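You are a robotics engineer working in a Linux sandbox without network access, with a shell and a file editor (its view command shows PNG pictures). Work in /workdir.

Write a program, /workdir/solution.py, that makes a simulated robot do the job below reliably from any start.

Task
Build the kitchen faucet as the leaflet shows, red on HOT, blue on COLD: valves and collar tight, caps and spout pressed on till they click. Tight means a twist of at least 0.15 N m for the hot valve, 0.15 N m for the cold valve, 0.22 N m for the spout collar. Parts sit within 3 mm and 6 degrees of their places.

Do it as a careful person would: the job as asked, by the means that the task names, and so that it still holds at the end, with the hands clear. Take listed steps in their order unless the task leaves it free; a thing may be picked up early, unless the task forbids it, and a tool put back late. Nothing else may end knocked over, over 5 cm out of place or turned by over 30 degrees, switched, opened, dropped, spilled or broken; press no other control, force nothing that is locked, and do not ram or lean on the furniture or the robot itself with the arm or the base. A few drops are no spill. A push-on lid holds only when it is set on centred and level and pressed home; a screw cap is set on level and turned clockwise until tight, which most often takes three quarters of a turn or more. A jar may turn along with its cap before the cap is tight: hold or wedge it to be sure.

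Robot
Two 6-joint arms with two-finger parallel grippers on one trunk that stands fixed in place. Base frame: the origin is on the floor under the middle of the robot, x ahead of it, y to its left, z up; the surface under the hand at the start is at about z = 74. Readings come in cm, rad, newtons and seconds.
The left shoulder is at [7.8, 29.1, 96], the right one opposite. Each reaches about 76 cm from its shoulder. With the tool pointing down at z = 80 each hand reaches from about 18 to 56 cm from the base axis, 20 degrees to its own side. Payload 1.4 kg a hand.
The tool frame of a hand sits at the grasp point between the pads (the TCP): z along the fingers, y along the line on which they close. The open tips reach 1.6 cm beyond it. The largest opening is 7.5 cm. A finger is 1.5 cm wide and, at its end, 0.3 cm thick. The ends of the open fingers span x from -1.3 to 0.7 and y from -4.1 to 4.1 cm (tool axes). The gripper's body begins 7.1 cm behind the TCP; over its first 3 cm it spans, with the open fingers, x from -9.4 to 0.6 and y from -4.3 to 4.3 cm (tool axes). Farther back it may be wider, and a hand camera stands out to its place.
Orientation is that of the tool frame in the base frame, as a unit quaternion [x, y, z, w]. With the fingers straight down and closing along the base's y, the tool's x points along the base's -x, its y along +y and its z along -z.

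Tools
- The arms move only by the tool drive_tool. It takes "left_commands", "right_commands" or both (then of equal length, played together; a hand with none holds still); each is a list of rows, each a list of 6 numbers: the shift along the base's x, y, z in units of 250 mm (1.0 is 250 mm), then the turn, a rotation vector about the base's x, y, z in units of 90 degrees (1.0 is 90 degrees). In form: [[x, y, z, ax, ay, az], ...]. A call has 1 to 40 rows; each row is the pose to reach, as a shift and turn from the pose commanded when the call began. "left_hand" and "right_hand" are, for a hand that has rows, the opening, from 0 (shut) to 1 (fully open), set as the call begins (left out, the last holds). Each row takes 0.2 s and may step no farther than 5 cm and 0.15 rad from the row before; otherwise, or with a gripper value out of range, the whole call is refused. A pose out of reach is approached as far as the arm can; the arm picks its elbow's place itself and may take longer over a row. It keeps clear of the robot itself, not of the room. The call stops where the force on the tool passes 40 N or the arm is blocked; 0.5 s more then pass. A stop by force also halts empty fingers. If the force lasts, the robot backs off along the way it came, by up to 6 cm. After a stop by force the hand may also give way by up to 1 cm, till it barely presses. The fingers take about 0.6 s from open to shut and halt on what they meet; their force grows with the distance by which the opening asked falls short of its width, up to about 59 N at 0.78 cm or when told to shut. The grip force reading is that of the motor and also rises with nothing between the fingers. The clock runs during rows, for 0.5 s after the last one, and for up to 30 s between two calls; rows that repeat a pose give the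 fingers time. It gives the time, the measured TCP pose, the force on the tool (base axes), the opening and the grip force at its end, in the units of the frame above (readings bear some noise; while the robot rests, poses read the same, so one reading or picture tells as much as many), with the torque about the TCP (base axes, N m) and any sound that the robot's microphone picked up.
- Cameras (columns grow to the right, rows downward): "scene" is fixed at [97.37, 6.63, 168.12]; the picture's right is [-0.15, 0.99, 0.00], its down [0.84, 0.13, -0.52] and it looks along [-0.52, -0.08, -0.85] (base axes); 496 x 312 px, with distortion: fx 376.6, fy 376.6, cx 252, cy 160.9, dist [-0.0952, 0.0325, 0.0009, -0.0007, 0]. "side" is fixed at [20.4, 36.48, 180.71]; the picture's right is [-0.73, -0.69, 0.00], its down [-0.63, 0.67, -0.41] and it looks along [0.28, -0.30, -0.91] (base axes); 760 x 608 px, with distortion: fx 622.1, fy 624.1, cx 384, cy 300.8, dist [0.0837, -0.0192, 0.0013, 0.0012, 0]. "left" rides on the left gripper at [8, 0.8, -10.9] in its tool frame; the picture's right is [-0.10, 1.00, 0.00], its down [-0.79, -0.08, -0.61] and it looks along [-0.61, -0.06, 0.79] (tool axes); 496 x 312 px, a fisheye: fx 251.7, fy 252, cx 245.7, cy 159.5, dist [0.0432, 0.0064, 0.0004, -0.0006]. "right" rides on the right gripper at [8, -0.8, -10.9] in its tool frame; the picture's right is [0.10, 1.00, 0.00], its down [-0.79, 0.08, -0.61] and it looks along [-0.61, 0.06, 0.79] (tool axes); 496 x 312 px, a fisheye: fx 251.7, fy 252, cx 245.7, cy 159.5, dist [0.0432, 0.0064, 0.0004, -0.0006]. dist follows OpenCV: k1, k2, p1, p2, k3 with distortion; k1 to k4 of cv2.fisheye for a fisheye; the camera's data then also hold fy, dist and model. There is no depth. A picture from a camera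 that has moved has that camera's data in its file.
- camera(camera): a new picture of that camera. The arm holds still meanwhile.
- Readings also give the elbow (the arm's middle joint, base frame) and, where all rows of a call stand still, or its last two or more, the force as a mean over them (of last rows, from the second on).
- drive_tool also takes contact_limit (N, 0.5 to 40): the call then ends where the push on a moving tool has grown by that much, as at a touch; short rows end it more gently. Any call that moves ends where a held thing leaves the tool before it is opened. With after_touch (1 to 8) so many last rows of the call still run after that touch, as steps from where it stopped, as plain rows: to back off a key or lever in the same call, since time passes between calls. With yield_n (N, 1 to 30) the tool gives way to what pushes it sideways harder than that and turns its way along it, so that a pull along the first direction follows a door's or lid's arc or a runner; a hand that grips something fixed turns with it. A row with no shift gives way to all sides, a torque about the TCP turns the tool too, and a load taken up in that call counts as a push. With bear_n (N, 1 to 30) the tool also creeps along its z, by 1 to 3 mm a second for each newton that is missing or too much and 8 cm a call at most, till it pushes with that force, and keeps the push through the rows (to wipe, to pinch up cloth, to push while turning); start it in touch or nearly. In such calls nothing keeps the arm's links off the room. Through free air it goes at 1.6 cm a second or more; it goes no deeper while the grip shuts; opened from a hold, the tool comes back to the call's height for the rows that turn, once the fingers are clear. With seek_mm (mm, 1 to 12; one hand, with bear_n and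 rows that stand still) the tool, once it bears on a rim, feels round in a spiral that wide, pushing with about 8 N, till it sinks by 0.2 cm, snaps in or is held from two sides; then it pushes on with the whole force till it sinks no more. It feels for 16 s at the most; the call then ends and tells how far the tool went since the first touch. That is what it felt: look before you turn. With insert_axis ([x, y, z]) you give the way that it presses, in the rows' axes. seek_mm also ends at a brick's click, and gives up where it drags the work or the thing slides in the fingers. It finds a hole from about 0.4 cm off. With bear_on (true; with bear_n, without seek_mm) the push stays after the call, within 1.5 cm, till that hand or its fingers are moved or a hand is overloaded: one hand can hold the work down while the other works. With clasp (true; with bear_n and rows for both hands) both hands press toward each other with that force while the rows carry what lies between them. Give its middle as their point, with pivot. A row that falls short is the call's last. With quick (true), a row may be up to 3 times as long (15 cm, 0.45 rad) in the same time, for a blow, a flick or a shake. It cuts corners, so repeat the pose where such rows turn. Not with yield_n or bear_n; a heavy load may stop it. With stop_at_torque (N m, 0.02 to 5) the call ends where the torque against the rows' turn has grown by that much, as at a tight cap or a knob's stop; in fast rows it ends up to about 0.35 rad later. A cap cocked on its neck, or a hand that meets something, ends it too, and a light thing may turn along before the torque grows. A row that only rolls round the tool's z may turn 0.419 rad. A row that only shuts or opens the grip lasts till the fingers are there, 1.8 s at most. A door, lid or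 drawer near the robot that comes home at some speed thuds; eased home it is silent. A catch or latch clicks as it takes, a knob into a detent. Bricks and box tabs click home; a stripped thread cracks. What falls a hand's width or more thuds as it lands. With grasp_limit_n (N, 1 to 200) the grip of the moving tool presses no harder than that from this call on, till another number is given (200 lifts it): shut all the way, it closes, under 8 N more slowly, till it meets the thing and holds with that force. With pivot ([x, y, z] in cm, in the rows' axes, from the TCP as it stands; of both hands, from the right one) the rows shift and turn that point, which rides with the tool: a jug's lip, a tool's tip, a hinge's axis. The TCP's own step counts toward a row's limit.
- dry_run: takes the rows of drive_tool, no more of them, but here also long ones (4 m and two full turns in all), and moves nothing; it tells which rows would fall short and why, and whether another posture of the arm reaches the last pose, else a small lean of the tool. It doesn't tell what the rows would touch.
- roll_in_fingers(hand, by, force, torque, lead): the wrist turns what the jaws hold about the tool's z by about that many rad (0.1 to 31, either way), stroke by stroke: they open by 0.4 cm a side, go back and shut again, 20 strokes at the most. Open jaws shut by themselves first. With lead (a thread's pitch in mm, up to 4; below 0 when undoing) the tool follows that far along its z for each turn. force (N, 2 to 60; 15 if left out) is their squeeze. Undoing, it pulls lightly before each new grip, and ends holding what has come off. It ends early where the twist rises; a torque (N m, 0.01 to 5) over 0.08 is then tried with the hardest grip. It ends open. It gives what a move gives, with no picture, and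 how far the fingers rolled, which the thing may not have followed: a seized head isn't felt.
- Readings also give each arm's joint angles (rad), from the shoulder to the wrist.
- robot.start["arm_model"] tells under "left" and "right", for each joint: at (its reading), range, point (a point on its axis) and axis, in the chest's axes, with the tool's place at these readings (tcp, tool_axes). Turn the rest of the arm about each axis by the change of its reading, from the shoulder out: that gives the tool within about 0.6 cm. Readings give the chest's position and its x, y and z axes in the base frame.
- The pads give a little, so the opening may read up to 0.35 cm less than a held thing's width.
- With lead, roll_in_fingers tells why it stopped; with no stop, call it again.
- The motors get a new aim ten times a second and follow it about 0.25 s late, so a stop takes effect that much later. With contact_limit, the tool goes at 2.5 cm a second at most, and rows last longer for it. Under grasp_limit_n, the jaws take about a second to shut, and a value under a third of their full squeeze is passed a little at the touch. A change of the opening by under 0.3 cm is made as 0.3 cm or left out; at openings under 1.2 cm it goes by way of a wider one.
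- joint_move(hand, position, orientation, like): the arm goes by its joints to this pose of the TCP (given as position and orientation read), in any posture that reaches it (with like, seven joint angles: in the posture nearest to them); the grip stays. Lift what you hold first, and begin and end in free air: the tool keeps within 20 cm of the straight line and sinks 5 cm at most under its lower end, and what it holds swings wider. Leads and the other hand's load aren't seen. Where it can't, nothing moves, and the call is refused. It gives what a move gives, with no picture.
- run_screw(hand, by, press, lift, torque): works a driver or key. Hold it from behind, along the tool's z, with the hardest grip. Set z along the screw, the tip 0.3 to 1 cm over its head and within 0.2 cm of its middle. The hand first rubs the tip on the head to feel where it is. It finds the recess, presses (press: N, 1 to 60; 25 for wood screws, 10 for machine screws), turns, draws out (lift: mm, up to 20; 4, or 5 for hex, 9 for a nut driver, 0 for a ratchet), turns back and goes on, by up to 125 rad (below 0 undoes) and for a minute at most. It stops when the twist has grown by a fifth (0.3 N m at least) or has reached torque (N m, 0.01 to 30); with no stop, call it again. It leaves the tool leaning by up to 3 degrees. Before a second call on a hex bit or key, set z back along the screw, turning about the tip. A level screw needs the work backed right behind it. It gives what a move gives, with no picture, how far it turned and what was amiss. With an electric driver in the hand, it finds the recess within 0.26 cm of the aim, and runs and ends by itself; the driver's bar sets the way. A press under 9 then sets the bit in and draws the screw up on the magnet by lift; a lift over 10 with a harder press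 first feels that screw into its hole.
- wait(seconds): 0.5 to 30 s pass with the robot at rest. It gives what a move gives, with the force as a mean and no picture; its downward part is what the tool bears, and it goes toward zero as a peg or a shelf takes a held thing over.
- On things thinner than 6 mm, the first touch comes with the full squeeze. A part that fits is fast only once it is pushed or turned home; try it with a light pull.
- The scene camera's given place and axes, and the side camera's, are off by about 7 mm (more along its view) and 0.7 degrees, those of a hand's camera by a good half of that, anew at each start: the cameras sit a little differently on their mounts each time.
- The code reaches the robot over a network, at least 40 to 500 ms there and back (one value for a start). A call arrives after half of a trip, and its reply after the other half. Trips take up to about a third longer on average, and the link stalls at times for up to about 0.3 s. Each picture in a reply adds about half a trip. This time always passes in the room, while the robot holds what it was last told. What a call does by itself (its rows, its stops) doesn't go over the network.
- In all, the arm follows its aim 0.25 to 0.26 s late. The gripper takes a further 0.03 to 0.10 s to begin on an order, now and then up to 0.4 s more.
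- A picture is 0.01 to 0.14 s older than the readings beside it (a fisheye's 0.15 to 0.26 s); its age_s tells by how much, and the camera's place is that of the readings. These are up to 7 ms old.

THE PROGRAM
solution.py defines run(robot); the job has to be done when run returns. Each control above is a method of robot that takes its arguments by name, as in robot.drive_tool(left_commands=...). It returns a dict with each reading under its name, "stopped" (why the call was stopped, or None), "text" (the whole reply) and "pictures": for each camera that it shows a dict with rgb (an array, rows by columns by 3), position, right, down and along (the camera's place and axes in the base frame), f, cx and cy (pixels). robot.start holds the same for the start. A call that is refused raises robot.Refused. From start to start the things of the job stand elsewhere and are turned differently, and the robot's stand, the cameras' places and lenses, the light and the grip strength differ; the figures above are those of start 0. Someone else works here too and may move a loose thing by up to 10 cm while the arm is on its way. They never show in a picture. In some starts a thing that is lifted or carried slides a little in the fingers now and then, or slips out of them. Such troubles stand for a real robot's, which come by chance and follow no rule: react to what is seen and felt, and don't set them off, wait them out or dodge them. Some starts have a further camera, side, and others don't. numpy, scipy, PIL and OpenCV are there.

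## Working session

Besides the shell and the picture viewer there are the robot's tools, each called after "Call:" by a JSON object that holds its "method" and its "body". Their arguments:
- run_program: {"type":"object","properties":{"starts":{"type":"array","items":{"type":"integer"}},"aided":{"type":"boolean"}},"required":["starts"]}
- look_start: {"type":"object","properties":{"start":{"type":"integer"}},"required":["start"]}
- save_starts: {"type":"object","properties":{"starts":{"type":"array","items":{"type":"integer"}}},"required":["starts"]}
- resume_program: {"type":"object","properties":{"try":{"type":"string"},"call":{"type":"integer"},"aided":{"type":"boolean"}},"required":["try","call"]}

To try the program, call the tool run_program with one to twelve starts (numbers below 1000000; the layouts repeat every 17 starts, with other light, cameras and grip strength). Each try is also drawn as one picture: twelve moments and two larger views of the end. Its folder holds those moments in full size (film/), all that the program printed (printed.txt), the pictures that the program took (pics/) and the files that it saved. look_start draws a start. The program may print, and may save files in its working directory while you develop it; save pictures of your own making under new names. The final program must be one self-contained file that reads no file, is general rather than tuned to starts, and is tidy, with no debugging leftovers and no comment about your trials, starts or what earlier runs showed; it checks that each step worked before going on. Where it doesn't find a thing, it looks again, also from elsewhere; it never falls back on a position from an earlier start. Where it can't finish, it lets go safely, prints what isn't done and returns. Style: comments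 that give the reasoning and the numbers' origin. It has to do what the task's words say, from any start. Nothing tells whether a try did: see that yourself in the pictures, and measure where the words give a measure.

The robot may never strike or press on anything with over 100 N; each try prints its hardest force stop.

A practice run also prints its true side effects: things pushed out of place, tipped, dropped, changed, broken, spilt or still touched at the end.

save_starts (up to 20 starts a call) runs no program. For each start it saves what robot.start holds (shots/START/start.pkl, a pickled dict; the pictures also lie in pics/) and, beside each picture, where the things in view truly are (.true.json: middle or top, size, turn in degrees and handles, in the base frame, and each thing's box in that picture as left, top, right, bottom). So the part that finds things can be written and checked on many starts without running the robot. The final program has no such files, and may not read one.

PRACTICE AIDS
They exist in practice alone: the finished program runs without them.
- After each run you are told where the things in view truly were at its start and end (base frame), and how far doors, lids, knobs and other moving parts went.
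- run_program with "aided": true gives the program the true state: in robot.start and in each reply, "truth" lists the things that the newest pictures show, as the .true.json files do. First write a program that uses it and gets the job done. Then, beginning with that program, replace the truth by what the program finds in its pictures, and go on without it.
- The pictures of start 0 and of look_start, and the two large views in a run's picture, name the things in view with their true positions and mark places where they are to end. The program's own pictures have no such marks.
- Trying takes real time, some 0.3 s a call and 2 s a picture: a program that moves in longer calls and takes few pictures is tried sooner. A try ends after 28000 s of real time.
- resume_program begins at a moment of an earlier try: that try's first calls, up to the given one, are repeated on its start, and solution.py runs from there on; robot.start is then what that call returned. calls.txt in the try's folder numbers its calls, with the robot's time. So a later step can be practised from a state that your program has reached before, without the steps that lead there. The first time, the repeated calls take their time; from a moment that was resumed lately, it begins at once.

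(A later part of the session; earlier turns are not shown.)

Call:
{"method": "run_program", "body": {"starts": [123,124,125,126,127,128,129,130,131,132,133,134]}}

```text
start 123: the program ran to its end; ended at 2130 s after 1538 calls; force stops 0; side effects: none; picture: runs/039_start123/film.png
truly, at the start (base frame, cm): jumper washer middle [42.2, 32.3, 75.4], turned -42.0 degrees; valve shroud middle [20.2, 29.6, 76.6], turned -154.0 degrees; cross handle middle [30.8, -10.5, 74.8], turned 91.0 degrees; jumper washer middle [29.0, 23.8, 75.4], turned 175.0 degrees; valve shroud middle [33.4, 0.0, 76.6], turned -96.0 degrees; cross handle middle [28.7, 13.7, 74.8], turned 176.0 degrees; spout seal middle [25.0, -2.7, 74.2], turned -153.0 degrees; hot valve middle [61.9, 40.0, 75.3], turned 169.0 degrees; hot index cap middle [56.9, 5.2, 74.8], turned -58.0 degrees; cold valve middle [58.5, 11.2, 75.3], turned -167.0 degrees; cold index cap middle [20.2, 7.6, 74.8], turned -137.0 degrees; spout collar middle [55.1, 20.5, 75.7], turned -83.0 degrees; swan neck spout middle [39.9, -31.2, 83.5], turned -75.0 degrees; valve board middle [53.6, 34.4, 75.2], turned -105.0 degrees; spout board middle [38.3, -28.5, 75.6], turned -75.0 degrees; faucet leaflet middle [72.1, 11.6, 87.3], turned -94.0 degrees
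truly, at the end (base frame, cm): valve shroud middle [43.5, 15.1, 81.0], turned -93.0 degrees; cross handle middle [43.5, -5.2, 84.4], turned 0.0 degrees; jumper washer middle [43.5, -5.2, 80.2], turned -168.0 degrees; valve shroud middle [43.5, -5.1, 81.0], turned -127.0 degrees; cross handle middle [43.5, 15.2, 84.4], turned -89.0 degrees; spout seal middle [43.5, 5.0, 78.6], turned -125.0 degrees; hot valve middle [43.5, 15.2, 82.8], turned 75.0 degrees; hot index cap middle [43.5, 15.2, 86.0], turned -73.0 degrees; cold valve middle [43.5, -5.2, 82.8], turned 30.0 degrees; cold index cap middle [43.5, -5.2, 86.0], turned 135.0 degrees; spout collar middle [43.5, 5.0, 81.3], turned 137.0 degrees; swan neck spout middle [38.0, 5.0, 90.1], turned -90.0 degrees; spout board middle [38.2, -28.5, 75.6], turned -75.0 degrees; valve board middle [53.6, 34.4, 75.2], turned -105.0 degrees
Setback: stopped in row 6 (left hand): the held thing left the tool; the commanded pose is now the measured one
The faucet is built.

start 124: the program ran to its end; ended at 2896 s after 1691 calls; force stops 0; side effects: none; picture: runs/039_start124/film.png
truly, at the start (base frame, cm): jumper washer middle [44.8, 12.0, 75.4], turned 30.0 degrees; valve shroud middle [34.8, 10.8, 76.6], turned -51.0 degrees; cross handle middle [40.2, -16.6, 74.8], turned -163.0 degrees; jumper washer middle [47.6, 30.0, 75.4], turned -95.0 degrees; valve shroud middle [40.4, 24.1, 76.6], turned 156.0 degrees; cross handle middle [44.6, -27.6, 74.8], turned 50.0 degrees; spout seal middle [63.6, -29.9, 75.2], turned -98.0 degrees; hot valve middle [61.5, 32.2, 75.3], turned 141.0 degrees; hot index cap middle [37.0, -34.8, 74.8], turned 173.0 degrees; cold valve middle [29.5, 29.7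, 75.3], turned -44.0 degrees; cold index cap middle [61.2, -17.9, 74.8], turned -141.0 degrees; spout collar middle [39.6, -4.1, 75.7], turned -118.0 degrees; swan neck spout middle [67.7, -36.5, 83.5], turned -54.0 degrees; valve board middle [56.5, 24.2, 75.2], turned -83.0 degrees
truly, at the end (base frame, cm): jumper washer middle [53.5, -15.2, 80.2], turned -18.0 degrees; valve shroud middle [53.5, -15.2, 81.0], turned -96.0 degrees; cross handle middle [53.5, 5.2, 84.4], turned -89.0 degrees; jumper washer middle [53.5, 5.1, 80.2], turned -131.0 degrees; valve shroud middle [53.5, 5.1, 81.0], turned 139.0 degrees; cross handle middle [53.5, -15.2, 84.4], turned 88.0 degrees; spout seal middle [53.5, -5.0, 78.6], turned -91.0 degrees; hot valve middle [53.5, 5.1, 82.8], turned 47.0 degrees; hot index cap middle [53.5, 5.1, 86.0], turned -127.0 degrees; cold valve middle [53.5, -15.2, 82.8], turned 89.0 degrees; cold index cap middle [53.5, -15.2, 86.0], turned -144.0 degrees; spout collar middle [53.5, -5.0, 81.3], turned -64.0 degrees; swan neck spout middle [48.0, -5.0, 90.1], turned -90.0 degrees; valve board middle [56.5, 24.2, 75.2], turned -83.0 degrees
Setback: the hot washer doesn't sit well
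Setback: the hot washer doesn't go in
The faucet is built.

start 125: the program ran to its end; ended at 2169 s after 1519 calls; force stops 0; side effects: none; picture: runs/039_start125/film.png
truly, at the start (base frame, cm): jumper washer middle [57.0, 44.5, 75.4], turned 66.0 degrees; valve shroud middle [35.1, 39.2, 76.6], turned 4.0 degrees; cross handle middle [36.5, 7.5, 74.8], turned -141.0 degrees; jumper washer middle [42.5, 17.7, 75.4], turned 160.0 degrees; valve shroud middle [46.4, -4.2, 76.6], turned -47.0 degrees; cross handle middle [33.3, -5.7, 74.8], turned 163.0 degrees; spout seal middle [28.7, -19.2, 74.8], turned 45.0 degrees; hot valve middle [64.9, 36.6, 75.3], turned -123.0 degrees; hot index cap middle [43.1, 44.1, 74.8], turned 73.0 degrees; cold valve middle [51.7, 25.9, 75.4], turned -115.0 degrees; cold index cap middle [41.4, 32.8, 74.8], turned 35.0 degrees; spout collar middle [34.5, 27.1, 75.7], turned -7.0 degrees; swan neck spout middle [40.9, -26.7, 83.5], turned -89.0 degrees; spout board middle [40.0, -23.7, 75.6], turned -89.0 degrees; valve board middle [54.8, 33.2, 75.2], turned -96.0 degrees
truly, at the end (base frame, cm): jumper washer middle [53.5, 15.2, 80.2], turned 36.0 degrees; valve shroud middle [53.5, 15.1, 81.0], turned -28.0 degrees; cross handle middle [53.5, 15.2, 84.4], turned -91.0 degrees; jumper washer middle [53.6, -5.1, 80.2], turned 144.0 degrees; valve shroud middle [53.6, -5.2, 81.0], turned -17.0 degrees; cross handle middle [53.5, -5.1, 84.4], turned 92.0 degrees; spout seal middle [53.4, 5.0, 78.6], turned 94.0 degrees; hot valve middle [53.5, 15.2, 82.8], turned -91.0 degrees; hot index cap middle [53.5, 15.2, 86.0], turned 44.0 degrees; cold valve middle [53.5, -5.2, 82.8], turned 164.0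 degrees; cold index cap middle [53.5, -5.2, 86.0], turned 29.0 degrees; spout collar middle [53.5, 5.0, 81.3], turned 163.0 degrees; swan neck spout middle [48.0, 5.0, 90.1], turned -90.0 degrees; spout board middle [39.6, -23.7, 75.6], turned -90.0 degrees; valve board middle [54.8, 33.2, 75.2], turned -96.0 degrees
Setback: stopped in row 28 (left hand): the held thing left the tool; the commanded pose is now the measured one
Setback: the cold cap doesn't sit well
The faucet is built.

start 126: the program ran to its end; ended at 1983 s after 1270 calls; force stops 0; side effects: none; picture: runs/039_start126/film.png
truly, at the start (base frame, cm): jumper washer middle [33.4, 24.8, 75.4], turned 8.0 degrees; valve shroud middle [22.2, 10.2, 76.6], turned 2.0 degrees; cross handle middle [51.5, -15.0, 74.8], turned -171.0 degrees; jumper washer middle [31.8, 14.6, 75.4], turned -60.0 degrees; valve shroud middle [32.7, 36.4, 76.6], turned 98.0 degrees; cross handle middle [31.6, -36.7, 74.8], turned 120.0 degrees; spout seal middle [25.3, -23.2, 74.2], turned 2.0 degrees; hot valve middle [39.6, 13.6, 75.3], turned -172.0 degrees; hot index cap middle [19.8, -29.2, 74.8], turned -9.0 degrees; cold valve middle [24.5, 33.4, 75.3], turned 115.0 degrees; cold index cap middle [33.6, 7.2, 74.8], turned -135.0 degrees; spout collar middle [33.0, -2.5, 75.7], turned 41.0 degrees; swan neck spout middle [51.5, -39.1, 83.5], turned -90.0 degrees; valve board middle [46.5, 24.0, 75.2], turned -90.0 degrees
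truly, at the end (base frame, cm): jumper washer middle [43.5, 5.2, 80.2], turned -8.0 degrees; valve shroud middle [43.5, -15.1, 81.0], turned -60.0 degrees; cross handle middle [43.5, 5.1, 84.4], turned 2.0 degrees; jumper washer middle [43.6, -15.2, 80.2], turned -105.0 degrees; valve shroud middle [43.6, 5.1, 81.0], turned 66.0 degrees; cross handle middle [43.5, -15.2, 84.4], turned 92.0 degrees; spout seal middle [43.5, -5.0, 78.6], turned -5.0 degrees; hot index cap middle [43.5, 5.2, 86.0], turned -39.0 degrees; cold valve middle [43.5, -15.2, 82.8], turned 134.0 degrees; cold index cap middle [43.5, -15.2, 86.0], turned -166.0 degrees; spout collar middle [43.5, -5.0, 81.3], turned -149.0 degrees; swan neck spout middle [38.0, -4.9, 90.1], turned -91.0 degrees; valve board middle [46.5, 24.0, 75.2], turned -90.0 degrees; spout board middle [50.7, -36.1, 75.6], turned -90.0 degrees
Setback: stopped in row 13 (left hand): the held thing left the tool; the commanded pose is now the measured one
The faucet is built.

start 127: the program ran to its end; ended at 2211 s after 1357 calls; force stops 0; side effects: none; picture: runs/039_start127/film.png
truly, at the start (base frame, cm): jumper washer middle [18.7, 13.6, 75.4], turned -109.0 degrees; valve shroud middle [24.8, 47.0, 76.6], turned 26.0 degrees; cross handle middle [25.3, -31.0, 74.8], turned -173.0 degrees; jumper washer middle [23.4, 30.3, 75.4], turned -149.0 degrees; valve shroud middle [25.1, 18.7, 76.6], turned 65.0 degrees; cross handle middle [21.3, -9.8, 74.8], turned -75.0 degrees; spout seal middle [25.7, -7.0, 74.2], turned -61.0 degrees; hot valve middle [49.5, 36.1, 75.3], turned -97.0 degrees; hot index cap middle [24.4, 1.5, 74.8], turned 110.0 degrees; cold valve middle [42.0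, 44.6, 75.3], turned 12.0 degrees; cold index cap middle [21.1, 39.2, 74.8], turned -131.0 degrees; spout collar middle [30.3, 8.2, 75.7], turned -168.0 degrees; swan neck spout middle [47.4, -27.2, 83.5], turned -91.0 degrees; valve board middle [41.5, 34.0, 75.2], turned -90.0 degrees; spout board middle [46.6, -24.2, 75.6], turned -91.0 degrees; faucet leaflet middle [65.2, 18.0, 87.3], turned -93.0 degrees
truly, at the end (base frame, cm): jumper washer middle [38.5, -5.2, 80.2], turned -136.0 degrees; valve shroud middle [38.6, 15.1, 81.0], turned 11.0 degrees; cross handle middle [38.5, -5.2, 84.4], turned -92.0 degrees; jumper washer middle [38.5, 15.2, 80.2], turned -104.0 degrees; valve shroud middle [38.5, -5.2, 81.0], turned 110.0 degrees; cross handle middle [38.5, 15.2, 84.4], turned -92.0 degrees; spout seal middle [38.5, 5.0, 78.6], turned -84.0 degrees; hot index cap middle [38.5, 15.2, 86.0], turned 158.0 degrees; cold valve middle [38.5, -5.2, 82.8], turned 89.0 degrees; cold index cap middle [38.5, -5.2, 86.0], turned 6.0 degrees; spout collar middle [38.5, 5.0, 81.3], turned 96.0 degrees; swan neck spout middle [33.0, 4.9, 90.1], turned -89.0 degrees; valve board middle [41.5, 34.0, 75.2], turned -90.0 degrees; spout board middle [46.5, -24.2, 75.6], turned -92.0 degrees
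Setback: the handle doesn't show where it should
The faucet is built.

start 128: the program ran to its end; ended at 2013 s after 1155 calls; force stops 0; side effects: none; picture: runs/039_start128/film.png
truly, at the start (base frame, cm): jumper washer middle [50.8, 26.3, 75.4], turned 63.0 degrees; valve shroud middle [65.5, 29.7, 76.6], turned 126.0 degrees; cross handle middle [45.7, 4.2, 74.8], turned -41.0 degrees; jumper washer middle [35.9, 44.5, 75.4], turned -3.0 degrees; valve shroud middle [36.1, 0.7, 76.6], turned -171.0 degrees; cross handle middle [40.1, -9.1, 74.8], turned 46.0 degrees; spout seal middle [64.6, 0.2, 74.2], turned 58.0 degrees; hot valve middle [51.8, 44.4, 76.3], turned 130.0 degrees; hot index cap middle [30.7, 10.0, 74.8], turned 178.0 degrees; cold valve middle [28.9, 32.4, 75.3], turned 156.0 degrees; cold index cap middle [67.1, 15.9, 74.8], turned 175.0 degrees; spout collar middle [37.1, 9.8, 75.7], turned -113.0 degrees; swan neck spout middle [52.7, -29.6, 83.5], turned -105.0 degrees; valve board middle [53.9, 38.6, 75.2], turned -110.0 degrees
truly, at the end (base frame, cm): jumper washer middle [53.5, -5.2, 80.2], turned 31.0 degrees; valve shroud middle [53.5, 15.2, 81.0], turned 113.0 degrees; cross handle middle [53.5, 15.2, 84.4], turned 2.0 degrees; jumper washer middle [53.5, 15.1, 80.2], turned -47.0 degrees; valve shroud middle [53.5, -5.1, 81.0], turned 146.0 degrees; cross handle middle [53.5, -5.1, 84.4], turned 0.0 degrees; spout seal middle [53.5, 5.0, 78.6], turned 70.0 degrees; hot valve middle [53.5, 15.2, 82.8], turned 163.0 degrees; hot index cap middle [53.5, 15.2, 86.0], turned -150.0 degrees; cold valve middle [53.5, -5.2, 82.8], turned 15.0 degrees; cold index cap middle [53.5, -5.2, 86.0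], turned 163.0 degrees; spout collar middle [53.5, 5.0, 81.3], turned 151.0 degrees; swan neck spout middle [48.0, 5.1, 90.1], turned -91.0 degrees; valve board middle [53.9, 38.6, 75.2], turned -110.0 degrees; spout board middle [52.3, -26.5, 75.6], turned -106.0 degrees
Setback: the shroud doesn't show where it should
The faucet is built.

start 129: the program ran to its end; ended at 1817 s after 1188 calls; force stops 0; side effects: none; picture: runs/039_start129/film.png
truly, at the start (base frame, cm): jumper washer middle [32.0, 41.0, 75.4], turned -57.0 degrees; valve shroud middle [31.6, 26.7, 76.6], turned 129.0 degrees; cross handle middle [25.6, -4.5, 74.8], turned 21.0 degrees; jumper washer middle [39.6, 43.2, 75.4], turned 109.0 degrees; valve shroud middle [38.7, -2.0, 76.6], turned 15.0 degrees; cross handle middle [28.7, -22.4, 74.8], turned -145.0 degrees; spout seal middle [59.3, -13.6, 75.0], turned -171.0 degrees; hot valve middle [46.2, 29.7, 76.3], turned -145.0 degrees; hot index cap middle [59.4, 1.2, 74.8], turned -168.0 degrees; cold valve middle [52.7, 24.6, 75.4], turned -101.0 degrees; cold index cap middle [32.5, 18.1, 74.8], turned -171.0 degrees; spout collar middle [35.2, 9.2, 75.7], turned -156.0 degrees; swan neck spout middle [57.6, -24.9, 83.5], turned -86.0 degrees; valve board middle [50.7, 32.5, 75.2], turned -101.0 degrees; spout board middle [56.6, -22.0, 75.6], turned -86.0 degrees
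truly, at the end (base frame, cm): valve shroud middle [48.5, 15.1, 81.0], turned 144.0 degrees; cross handle middle [48.5, 15.1, 84.4], turned 91.0 degrees; jumper washer middle [48.5, 15.1, 80.2], turned 81.0 degrees; valve shroud middle [48.5, -5.2, 81.0], turned 0.0 degrees; cross handle middle [48.5, -5.2, 84.4], turned -92.0 degrees; spout seal middle [48.5, 5.0, 78.6], turned -161.0 degrees; hot index cap middle [48.5, 15.2, 86.0], turned -154.0 degrees; cold valve middle [48.5, -5.2, 82.8], turned -149.0 degrees; cold index cap middle [48.5, -5.2, 86.0], turned 156.0 degrees; spout collar middle [48.5, 5.0, 81.3], turned 155.0 degrees; swan neck spout middle [43.0, 5.0, 90.1], turned -90.0 degrees; valve board middle [49.9, 32.4, 75.2], turned -99.0 degrees; spout board middle [56.3, -22.3, 75.6], turned -87.0 degrees
truly, parts that move: tea box lid turns from 0 (shut) to 150 (open) degrees: -0 at the start, -0 to -0 on the way, -0 at the end
The faucet is built.

start 130: the program ran to its end; ended at 2286 s after 1343 calls; force stops 0; side effects: none; picture: runs/039_start130/film.png
truly, at the start (base frame, cm): jumper washer middle [44.9, 21.3, 75.4], turned -151.0 degrees; valve shroud middle [33.2, 27.0, 76.6], turned -96.0 degrees; cross handle middle [40.1, -14.9, 74.8], turned 51.0 degrees; jumper washer middle [38.8, 24.4, 75.4], turned -149.0 degrees; valve shroud middle [39.2, 4.6, 76.6], turned -147.0 degrees; cross handle middle [36.1, -28.9, 74.8], turned 1.0 degrees; spout seal middle [70.9, -34.3, 74.9], turned 156.0 degrees; hot valve middle [39.8, 32.0, 75.3], turned -80.0 degrees; hot index cap middle [57.6, 20.1, 74.8], turned -42.0 degrees; cold valve middle [65.5, 39.5, 75.4], turned 83.0 degrees; cold index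 cap middle [32.6, -10.9, 74.8], turned -58.0 degrees; spout collar middle [35.6, -3.0, 75.7], turned 130.0 degrees; swan neck spout middle [63.1, -30.1, 83.5], turned -80.0 degrees
truly, at the end (base frame, cm): jumper washer middle [53.4, 10.1, 80.2], turned -180.0 degrees; valve shroud middle [53.5, 10.2, 81.0], turned -95.0 degrees; cross handle middle [53.5, 10.2, 84.4], turned 91.0 degrees; jumper washer middle [53.5, -10.1, 80.2], turned -137.0 degrees; valve shroud middle [53.5, -10.2, 81.0], turned -161.0 degrees; cross handle middle [53.5, -10.2, 84.4], turned 2.0 degrees; spout seal middle [53.5, 0.0, 78.6], turned -154.0 degrees; hot valve middle [53.5, 10.2, 82.8], turned 149.0 degrees; hot index cap middle [53.5, 10.2, 86.0], turned -56.0 degrees; cold valve middle [53.5, -10.2, 82.8], turned -16.0 degrees; cold index cap middle [53.5, -10.2, 86.0], turned -19.0 degrees; spout collar middle [53.5, 0.0, 81.3], turned -177.0 degrees; swan neck spout middle [48.0, 0.1, 90.1], turned -92.0 degrees
truly, parts that move: tea box lid turns from 0 (shut) to 150 (open) degrees: -0 at the start, -0 to -0 on the way, -0 at the end
Setback: the washer doesn't show where it should
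Setback: the washer isn't where it was
Setback: the fingers met something on their way to the cold valve
Setback: the fingers met something on their way to the cold valve
Setback: stopped in row 16 (right hand): the held thing left the tool; the commanded pose is now the measured one
Setback: stopped in row 4 (right hand): the held thing left the tool; the commanded pose is now the measured one
The faucet is built.

start 131: the program ran to its end; ended at 1810 s after 1177 calls; force stops 0; side effects: none; picture: runs/039_start131/film.png
truly, at the start (base frame, cm): jumper washer middle [37.3, 24.4, 75.4], turned 73.0 degrees; valve shroud middle [39.2, 15.4, 76.6], turned 154.0 degrees; cross handle middle [33.7, -3.9, 74.8], turned -87.0 degrees; jumper washer middle [40.1, 41.8, 75.4], turned 43.0 degrees; valve shroud middle [44.4, 2.9, 76.6], turned 134.0 degrees; cross handle middle [42.5, -9.3, 74.8], turned 22.0 degrees; spout seal middle [48.1, -24.4, 75.2], turned 166.0 degrees; hot valve middle [42.8, 25.8, 75.3], turned 89.0 degrees; hot index cap middle [38.4, 4.3, 74.8], turned 133.0 degrees; cold valve middle [31.1, 16.5, 75.3], turned 171.0 degrees; cold index cap middle [60.7, 22.4, 74.8], turned -74.0 degrees; spout collar middle [65.0, -13.9, 75.7], turned -117.0 degrees; swan neck spout middle [49.3, -31.5, 83.5], turned -86.0 degrees; spout board middle [48.2, -28.6, 75.6], turned -86.0 degrees; valve board middle [56.5, 34.0, 75.2], turned -90.0 degrees
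truly, at the end (base frame, cm): jumper washer middle [53.5, -5.2, 80.2], turned 55.0 degrees; valve shroud middle [53.6, 15.1, 81.0], turned 167.0 degrees; cross handle middle [53.5, 15.1, 84.4], turned 2.0 degrees; jumper washer middle [53.5, 15.2, 80.2], turned 13.0 degrees; valve shroud middle [53.5, -5.1, 81.0], turned 116.0 degrees; cross handle middle [53.5, -5.1, 84.4], turned 1.0 degrees; spout seal middle [53.5, 5.0, 78.6], turned -161.0 degrees; hot valve middle [53.5, 15.1, 82.8], turned 164.0 degrees; hot index cap middle [53.5, 15.1, 86.0], turned 162.0 degrees; cold valve middle [53.5, -5.2, 82.8], turned -15.0 degrees; cold index cap middle [53.5, -5.2, 86.0], turned -76.0 degrees; spout collar middle [53.5, 5.0, 81.3], turned 120.0 degrees; swan neck spout middle [48.0, 4.9, 90.1], turned -89.0 degrees; spout board middle [48.1, -28.5, 75.6], turned -87.0 degrees; valve board middle [56.5, 34.0, 75.2], turned -90.0 degrees
The faucet is built.

start 132: the program ran to its end; ended at 2166 s after 1609 calls; force stops 0; side effects: none; picture: runs/039_start132/film.png
truly, at the start (base frame, cm): jumper washer middle [59.0, 13.8, 75.4], turned -20.0 degrees; valve shroud middle [35.8, 22.9, 76.6], turned -103.0 degrees; cross handle middle [45.0, 6.2, 74.8], turned -171.0 degrees; jumper washer middle [42.1, 25.9, 75.4], turned 132.0 degrees; valve shroud middle [37.9, 36.8, 76.6], turned -150.0 degrees; cross handle middle [41.6, -16.5, 74.8], turned 32.0 degrees; spout seal middle [42.4, 0.5, 74.2], turned -100.0 degrees; hot valve middle [63.4, -7.5, 75.3], turned -25.0 degrees; hot index cap middle [38.6, -28.0, 74.8], turned -129.0 degrees; cold valve middle [28.1, 21.9, 75.3], turned -171.0 degrees; cold index cap middle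 [37.2, 10.1, 74.8], turned 95.0 degrees; spout collar middle [44.0, 14.1, 75.7], turned 41.0 degrees; swan neck spout middle [58.5, -41.1, 83.5], turned -105.0 degrees; valve board middle [56.5, 24.0, 75.2], turned -90.0 degrees
truly, at the end (base frame, cm): jumper washer middle [53.5, -15.1, 80.2], turned -34.0 degrees; valve shroud middle [53.6, -15.1, 81.0], turned -148.0 degrees; cross handle middle [53.5, 5.2, 84.4], turned 177.0 degrees; valve shroud middle [53.6, 5.1, 81.0], turned -180.0 degrees; cross handle middle [53.5, -15.2, 84.4], turned 1.0 degrees; spout seal middle [53.5, -5.0, 78.6], turned 176.0 degrees; hot valve middle [53.5, 5.1, 82.8], turned 89.0 degrees; hot index cap middle [53.5, 5.1, 86.0], turned -98.0 degrees; cold valve middle [53.5, -15.2, 82.8], turned 151.0 degrees; cold index cap middle [53.5, -15.2, 86.0], turned 67.0 degrees; spout collar middle [53.5, -5.0, 81.3], turned 152.0 degrees; swan neck spout middle [48.0, -5.2, 90.1], turned -88.0 degrees; valve board middle [56.5, 24.0, 75.2], turned -90.0 degrees; spout board middle [58.4, -37.9, 75.6], turned -105.0 degrees
Setback: the hot valve doesn't show where it should
Setback: the cold shroud doesn't go in
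The faucet is built.

start 133: the program ran to its end; ended at 1845 s after 1251 calls; force stops 0; side effects: none; picture: runs/039_start133/film.png
truly, at the start (base frame, cm): jumper washer middle [33.3, 29.2, 75.4], turned 166.0 degrees; valve shroud middle [32.6, 20.8, 76.6], turned 109.0 degrees; cross handle middle [32.3, 3.9, 74.8], turned -94.0 degrees; jumper washer middle [53.9, 4.5, 75.4], turned -143.0 degrees; valve shroud middle [24.5, 29.7, 76.6], turned 96.0 degrees; cross handle middle [28.4, -27.7, 74.8], turned -130.0 degrees; spout seal middle [23.2, 2.8, 74.2], turned -90.0 degrees; hot valve middle [53.5, 16.1, 75.3], turned -26.0 degrees; hot index cap middle [47.9, -20.2, 74.8], turned 135.0 degrees; cold valve middle [24.4, 15.5, 75.3], turned 162.0 degrees; cold index cap middle [34.1, -7.1, 74.8], turned 60.0 degrees; spout collar middle [21.6, 8.8, 75.7], turned 173.0 degrees; swan neck spout middle [46.8, -36.5, 83.5], turned -104.0 degrees; valve board middle [46.5, 29.0, 75.2], turned -90.0 degrees; spout board middle [46.7, -33.4, 75.6], turned -104.0 degrees; faucet leaflet middle [71.6, 13.2, 87.3], turned -87.0 degrees
truly, at the end (base frame, cm): jumper washer middle [43.5, 10.2, 80.2], turned 138.0 degrees; valve shroud middle [43.6, -10.1, 81.0], turned 67.0 degrees; cross handle middle [43.5, 10.1, 84.4], turned 0.0 degrees; jumper washer middle [43.5, -10.2, 80.2], turned -156.0 degrees; valve shroud middle [43.5, 10.2, 81.0], turned 68.0 degrees; cross handle middle [43.5, -10.1, 84.4], turned -180.0 degrees; spout seal middle [43.5, 0.0, 78.6], turned -70.0 degrees; hot valve middle [43.5, 10.2, 82.8], turned -131.0 degrees; hot index cap middle [43.5, 10.2, 86.0], turned 160.0 degrees; cold valve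 middle [43.5, -10.2, 82.8], turned -150.0 degrees; cold index cap middle [43.5, -10.2, 86.0], turned 46.0 degrees; spout collar middle [43.5, 0.0, 81.3], turned -91.0 degrees; swan neck spout middle [38.0, 0.0, 90.1], turned -90.0 degrees; valve board middle [46.5, 29.0, 75.2], turned -90.0 degrees; spout board middle [46.6, -33.3, 75.6], turned -104.0 degrees
The faucet is built.

start 134: the program ran to its end; ended at 1773 s after 1163 calls; force stops 0; side effects: none; picture: runs/039_start134/film.png
truly, at the start (base frame, cm): jumper washer middle [57.2, 33.9, 75.4], turned -25.0 degrees; valve shroud middle [37.0, 34.2, 76.6], turned 122.0 degrees; cross handle middle [55.8, -7.2, 74.8], turned -117.0 degrees; jumper washer middle [24.4, 27.7, 75.4], turned 70.0 degrees; valve shroud middle [32.8, 23.4, 76.6], turned 2.0 degrees; cross handle middle [23.8, -10.5, 74.8], turned 73.0 degrees; spout seal middle [28.2, -21.1, 74.2], turned 28.0 degrees; hot valve middle [59.0, 28.7, 75.3], turned -180.0 degrees; hot index cap middle [28.9, 0.1, 74.8], turned 162.0 degrees; cold valve middle [48.0, 23.0, 76.3], turned -26.0 degrees; cold index cap middle [34.4, -13.1, 74.8], turned 2.0 degrees; spout collar middle [27.9, 13.9, 75.7], turned 33.0 degrees; swan neck spout middle [54.4, -32.5, 83.5], turned -90.0 degrees; valve board middle [45.5, 29.1, 75.2], turned -90.0 degrees; spout board middle [53.5, -29.5, 75.6], turned -90.0 degrees
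truly, at the end (base frame, cm): jumper washer middle [43.5, 10.1, 80.2], turned -56.0 degrees; valve shroud middle [43.5, 10.2, 81.0], turned 75.0 degrees; cross handle middle [43.5, 10.1, 84.4], turned -92.0 degrees; jumper washer middle [43.5, -10.1, 80.2], turned 118.0 degrees; valve shroud middle [43.5, -10.1, 81.0], turned 0.0 degrees; cross handle middle [43.5, -10.1, 84.4], turned 0.0 degrees; spout seal middle [43.5, 0.0, 78.6], turned -34.0 degrees; hot valve middle [43.5, 10.2, 82.8], turned -107.0 degrees; hot index cap middle [43.5, 10.2, 86.0], turned -168.0 degrees; cold valve middle [43.5, -10.2, 82.8], turned 178.0 degrees; cold index cap middle [43.5, -10.2, 86.0], turned -57.0 degrees; spout collar middle [43.5, 0.0, 81.3], turned 152.0 degrees; swan neck spout middle [38.0, -0.1, 90.1], turned -89.0 degrees; valve board middle [45.4, 29.0, 75.2], turned -90.0 degrees; spout board middle [53.5, -29.5, 75.6], turned -90.0 degrees
Setback: stopped in row 3 (right hand): the held thing left the tool; the commanded pose is now the measured one
The faucet is built.
```

```bash
cd /workdir && ls runs/039_start130 && head -c 1500 runs/039_start130/calls.txt && grep -n "roll_in" runs/039_start130/calls.txt | head -20
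```

```text
calls.txt
film
film.png
pics
printed.txt
solution.py
1 2.9 s drive_tool
2 5.6 s drive_tool
3 7.0 s wait
4 7.3 s camera
5 9.6 s drive_tool
6 10.9 s wait
7 11.2 s camera
8 13.4 s drive_tool
9 14.7 s wait
10 15.1 s camera
11 18.6 s drive_tool
12 19.9 s wait
13 20.3 s camera
14 22.3 s drive_tool
15 23.6 s wait
16 23.9 s camera
17 26.2 s drive_tool
18 27.6 s wait
19 27.9 s camera
20 31.6 s drive_tool
21 33.4 s drive_tool
22 34.7 s wait
23 35.0 s camera
24 37.2 s drive_tool
25 38.5 s wait
26 38.9 s camera
27 41.1 s drive_tool
28 42.4 s wait
29 42.8 s camera
30 46.6 s drive_tool
31 48.0 s wait
32 48.2 s camera
33 50.5 s drive_tool
34 51.8 s wait
35 52.1 s camera
36 54.5 s drive_tool
37 55.8 s wait
38 56.1 s camera
39 65.2 s drive_tool
40 66.5 s wait
41 66.8 s camera
42 68.8 s drive_tool
43 70.1 s wait
44 70.4 s camera
45 72.4 s drive_tool
46 73.7 s wait
47 74.0 s camera
48 76.4 s drive_tool
49 77.8 s wait
50 78.1 s camera
51 80.5 s drive_tool
52 81.8 s wait
53 82.1 s camera
54 83.9 s drive_tool
55 85.2 s wait
56 85.5 s camera
57 87.3 s drive_tool
58 88.7 s wait
59 89.0 s camera
60 92.0 s drive_tool
61 93.3 s wait
62 93.6 s camera
63 99.0 s drive_tool
64 103.6 s drive_tool
65 105.0 s wait
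66 105.3 s camera
67 107.5 s drive_tool
68 108.8 s wait
69 109.2 s camera
70 111.1 s drive_tool
71 112.4 s wait
72 112.7 s camera
73 115.2 s drive_tool
74 116.4 s wait
75 116.7 s camera
76 119.4 s drive_tool
77 120.7 s wait
78 121.0 s camera
79 123.0 s drive_tool
80 124.4 s wait
81 124.7 s camera
82 126.4 s drive_tool
83 127.9 s wait
84 128.2 s camera
```

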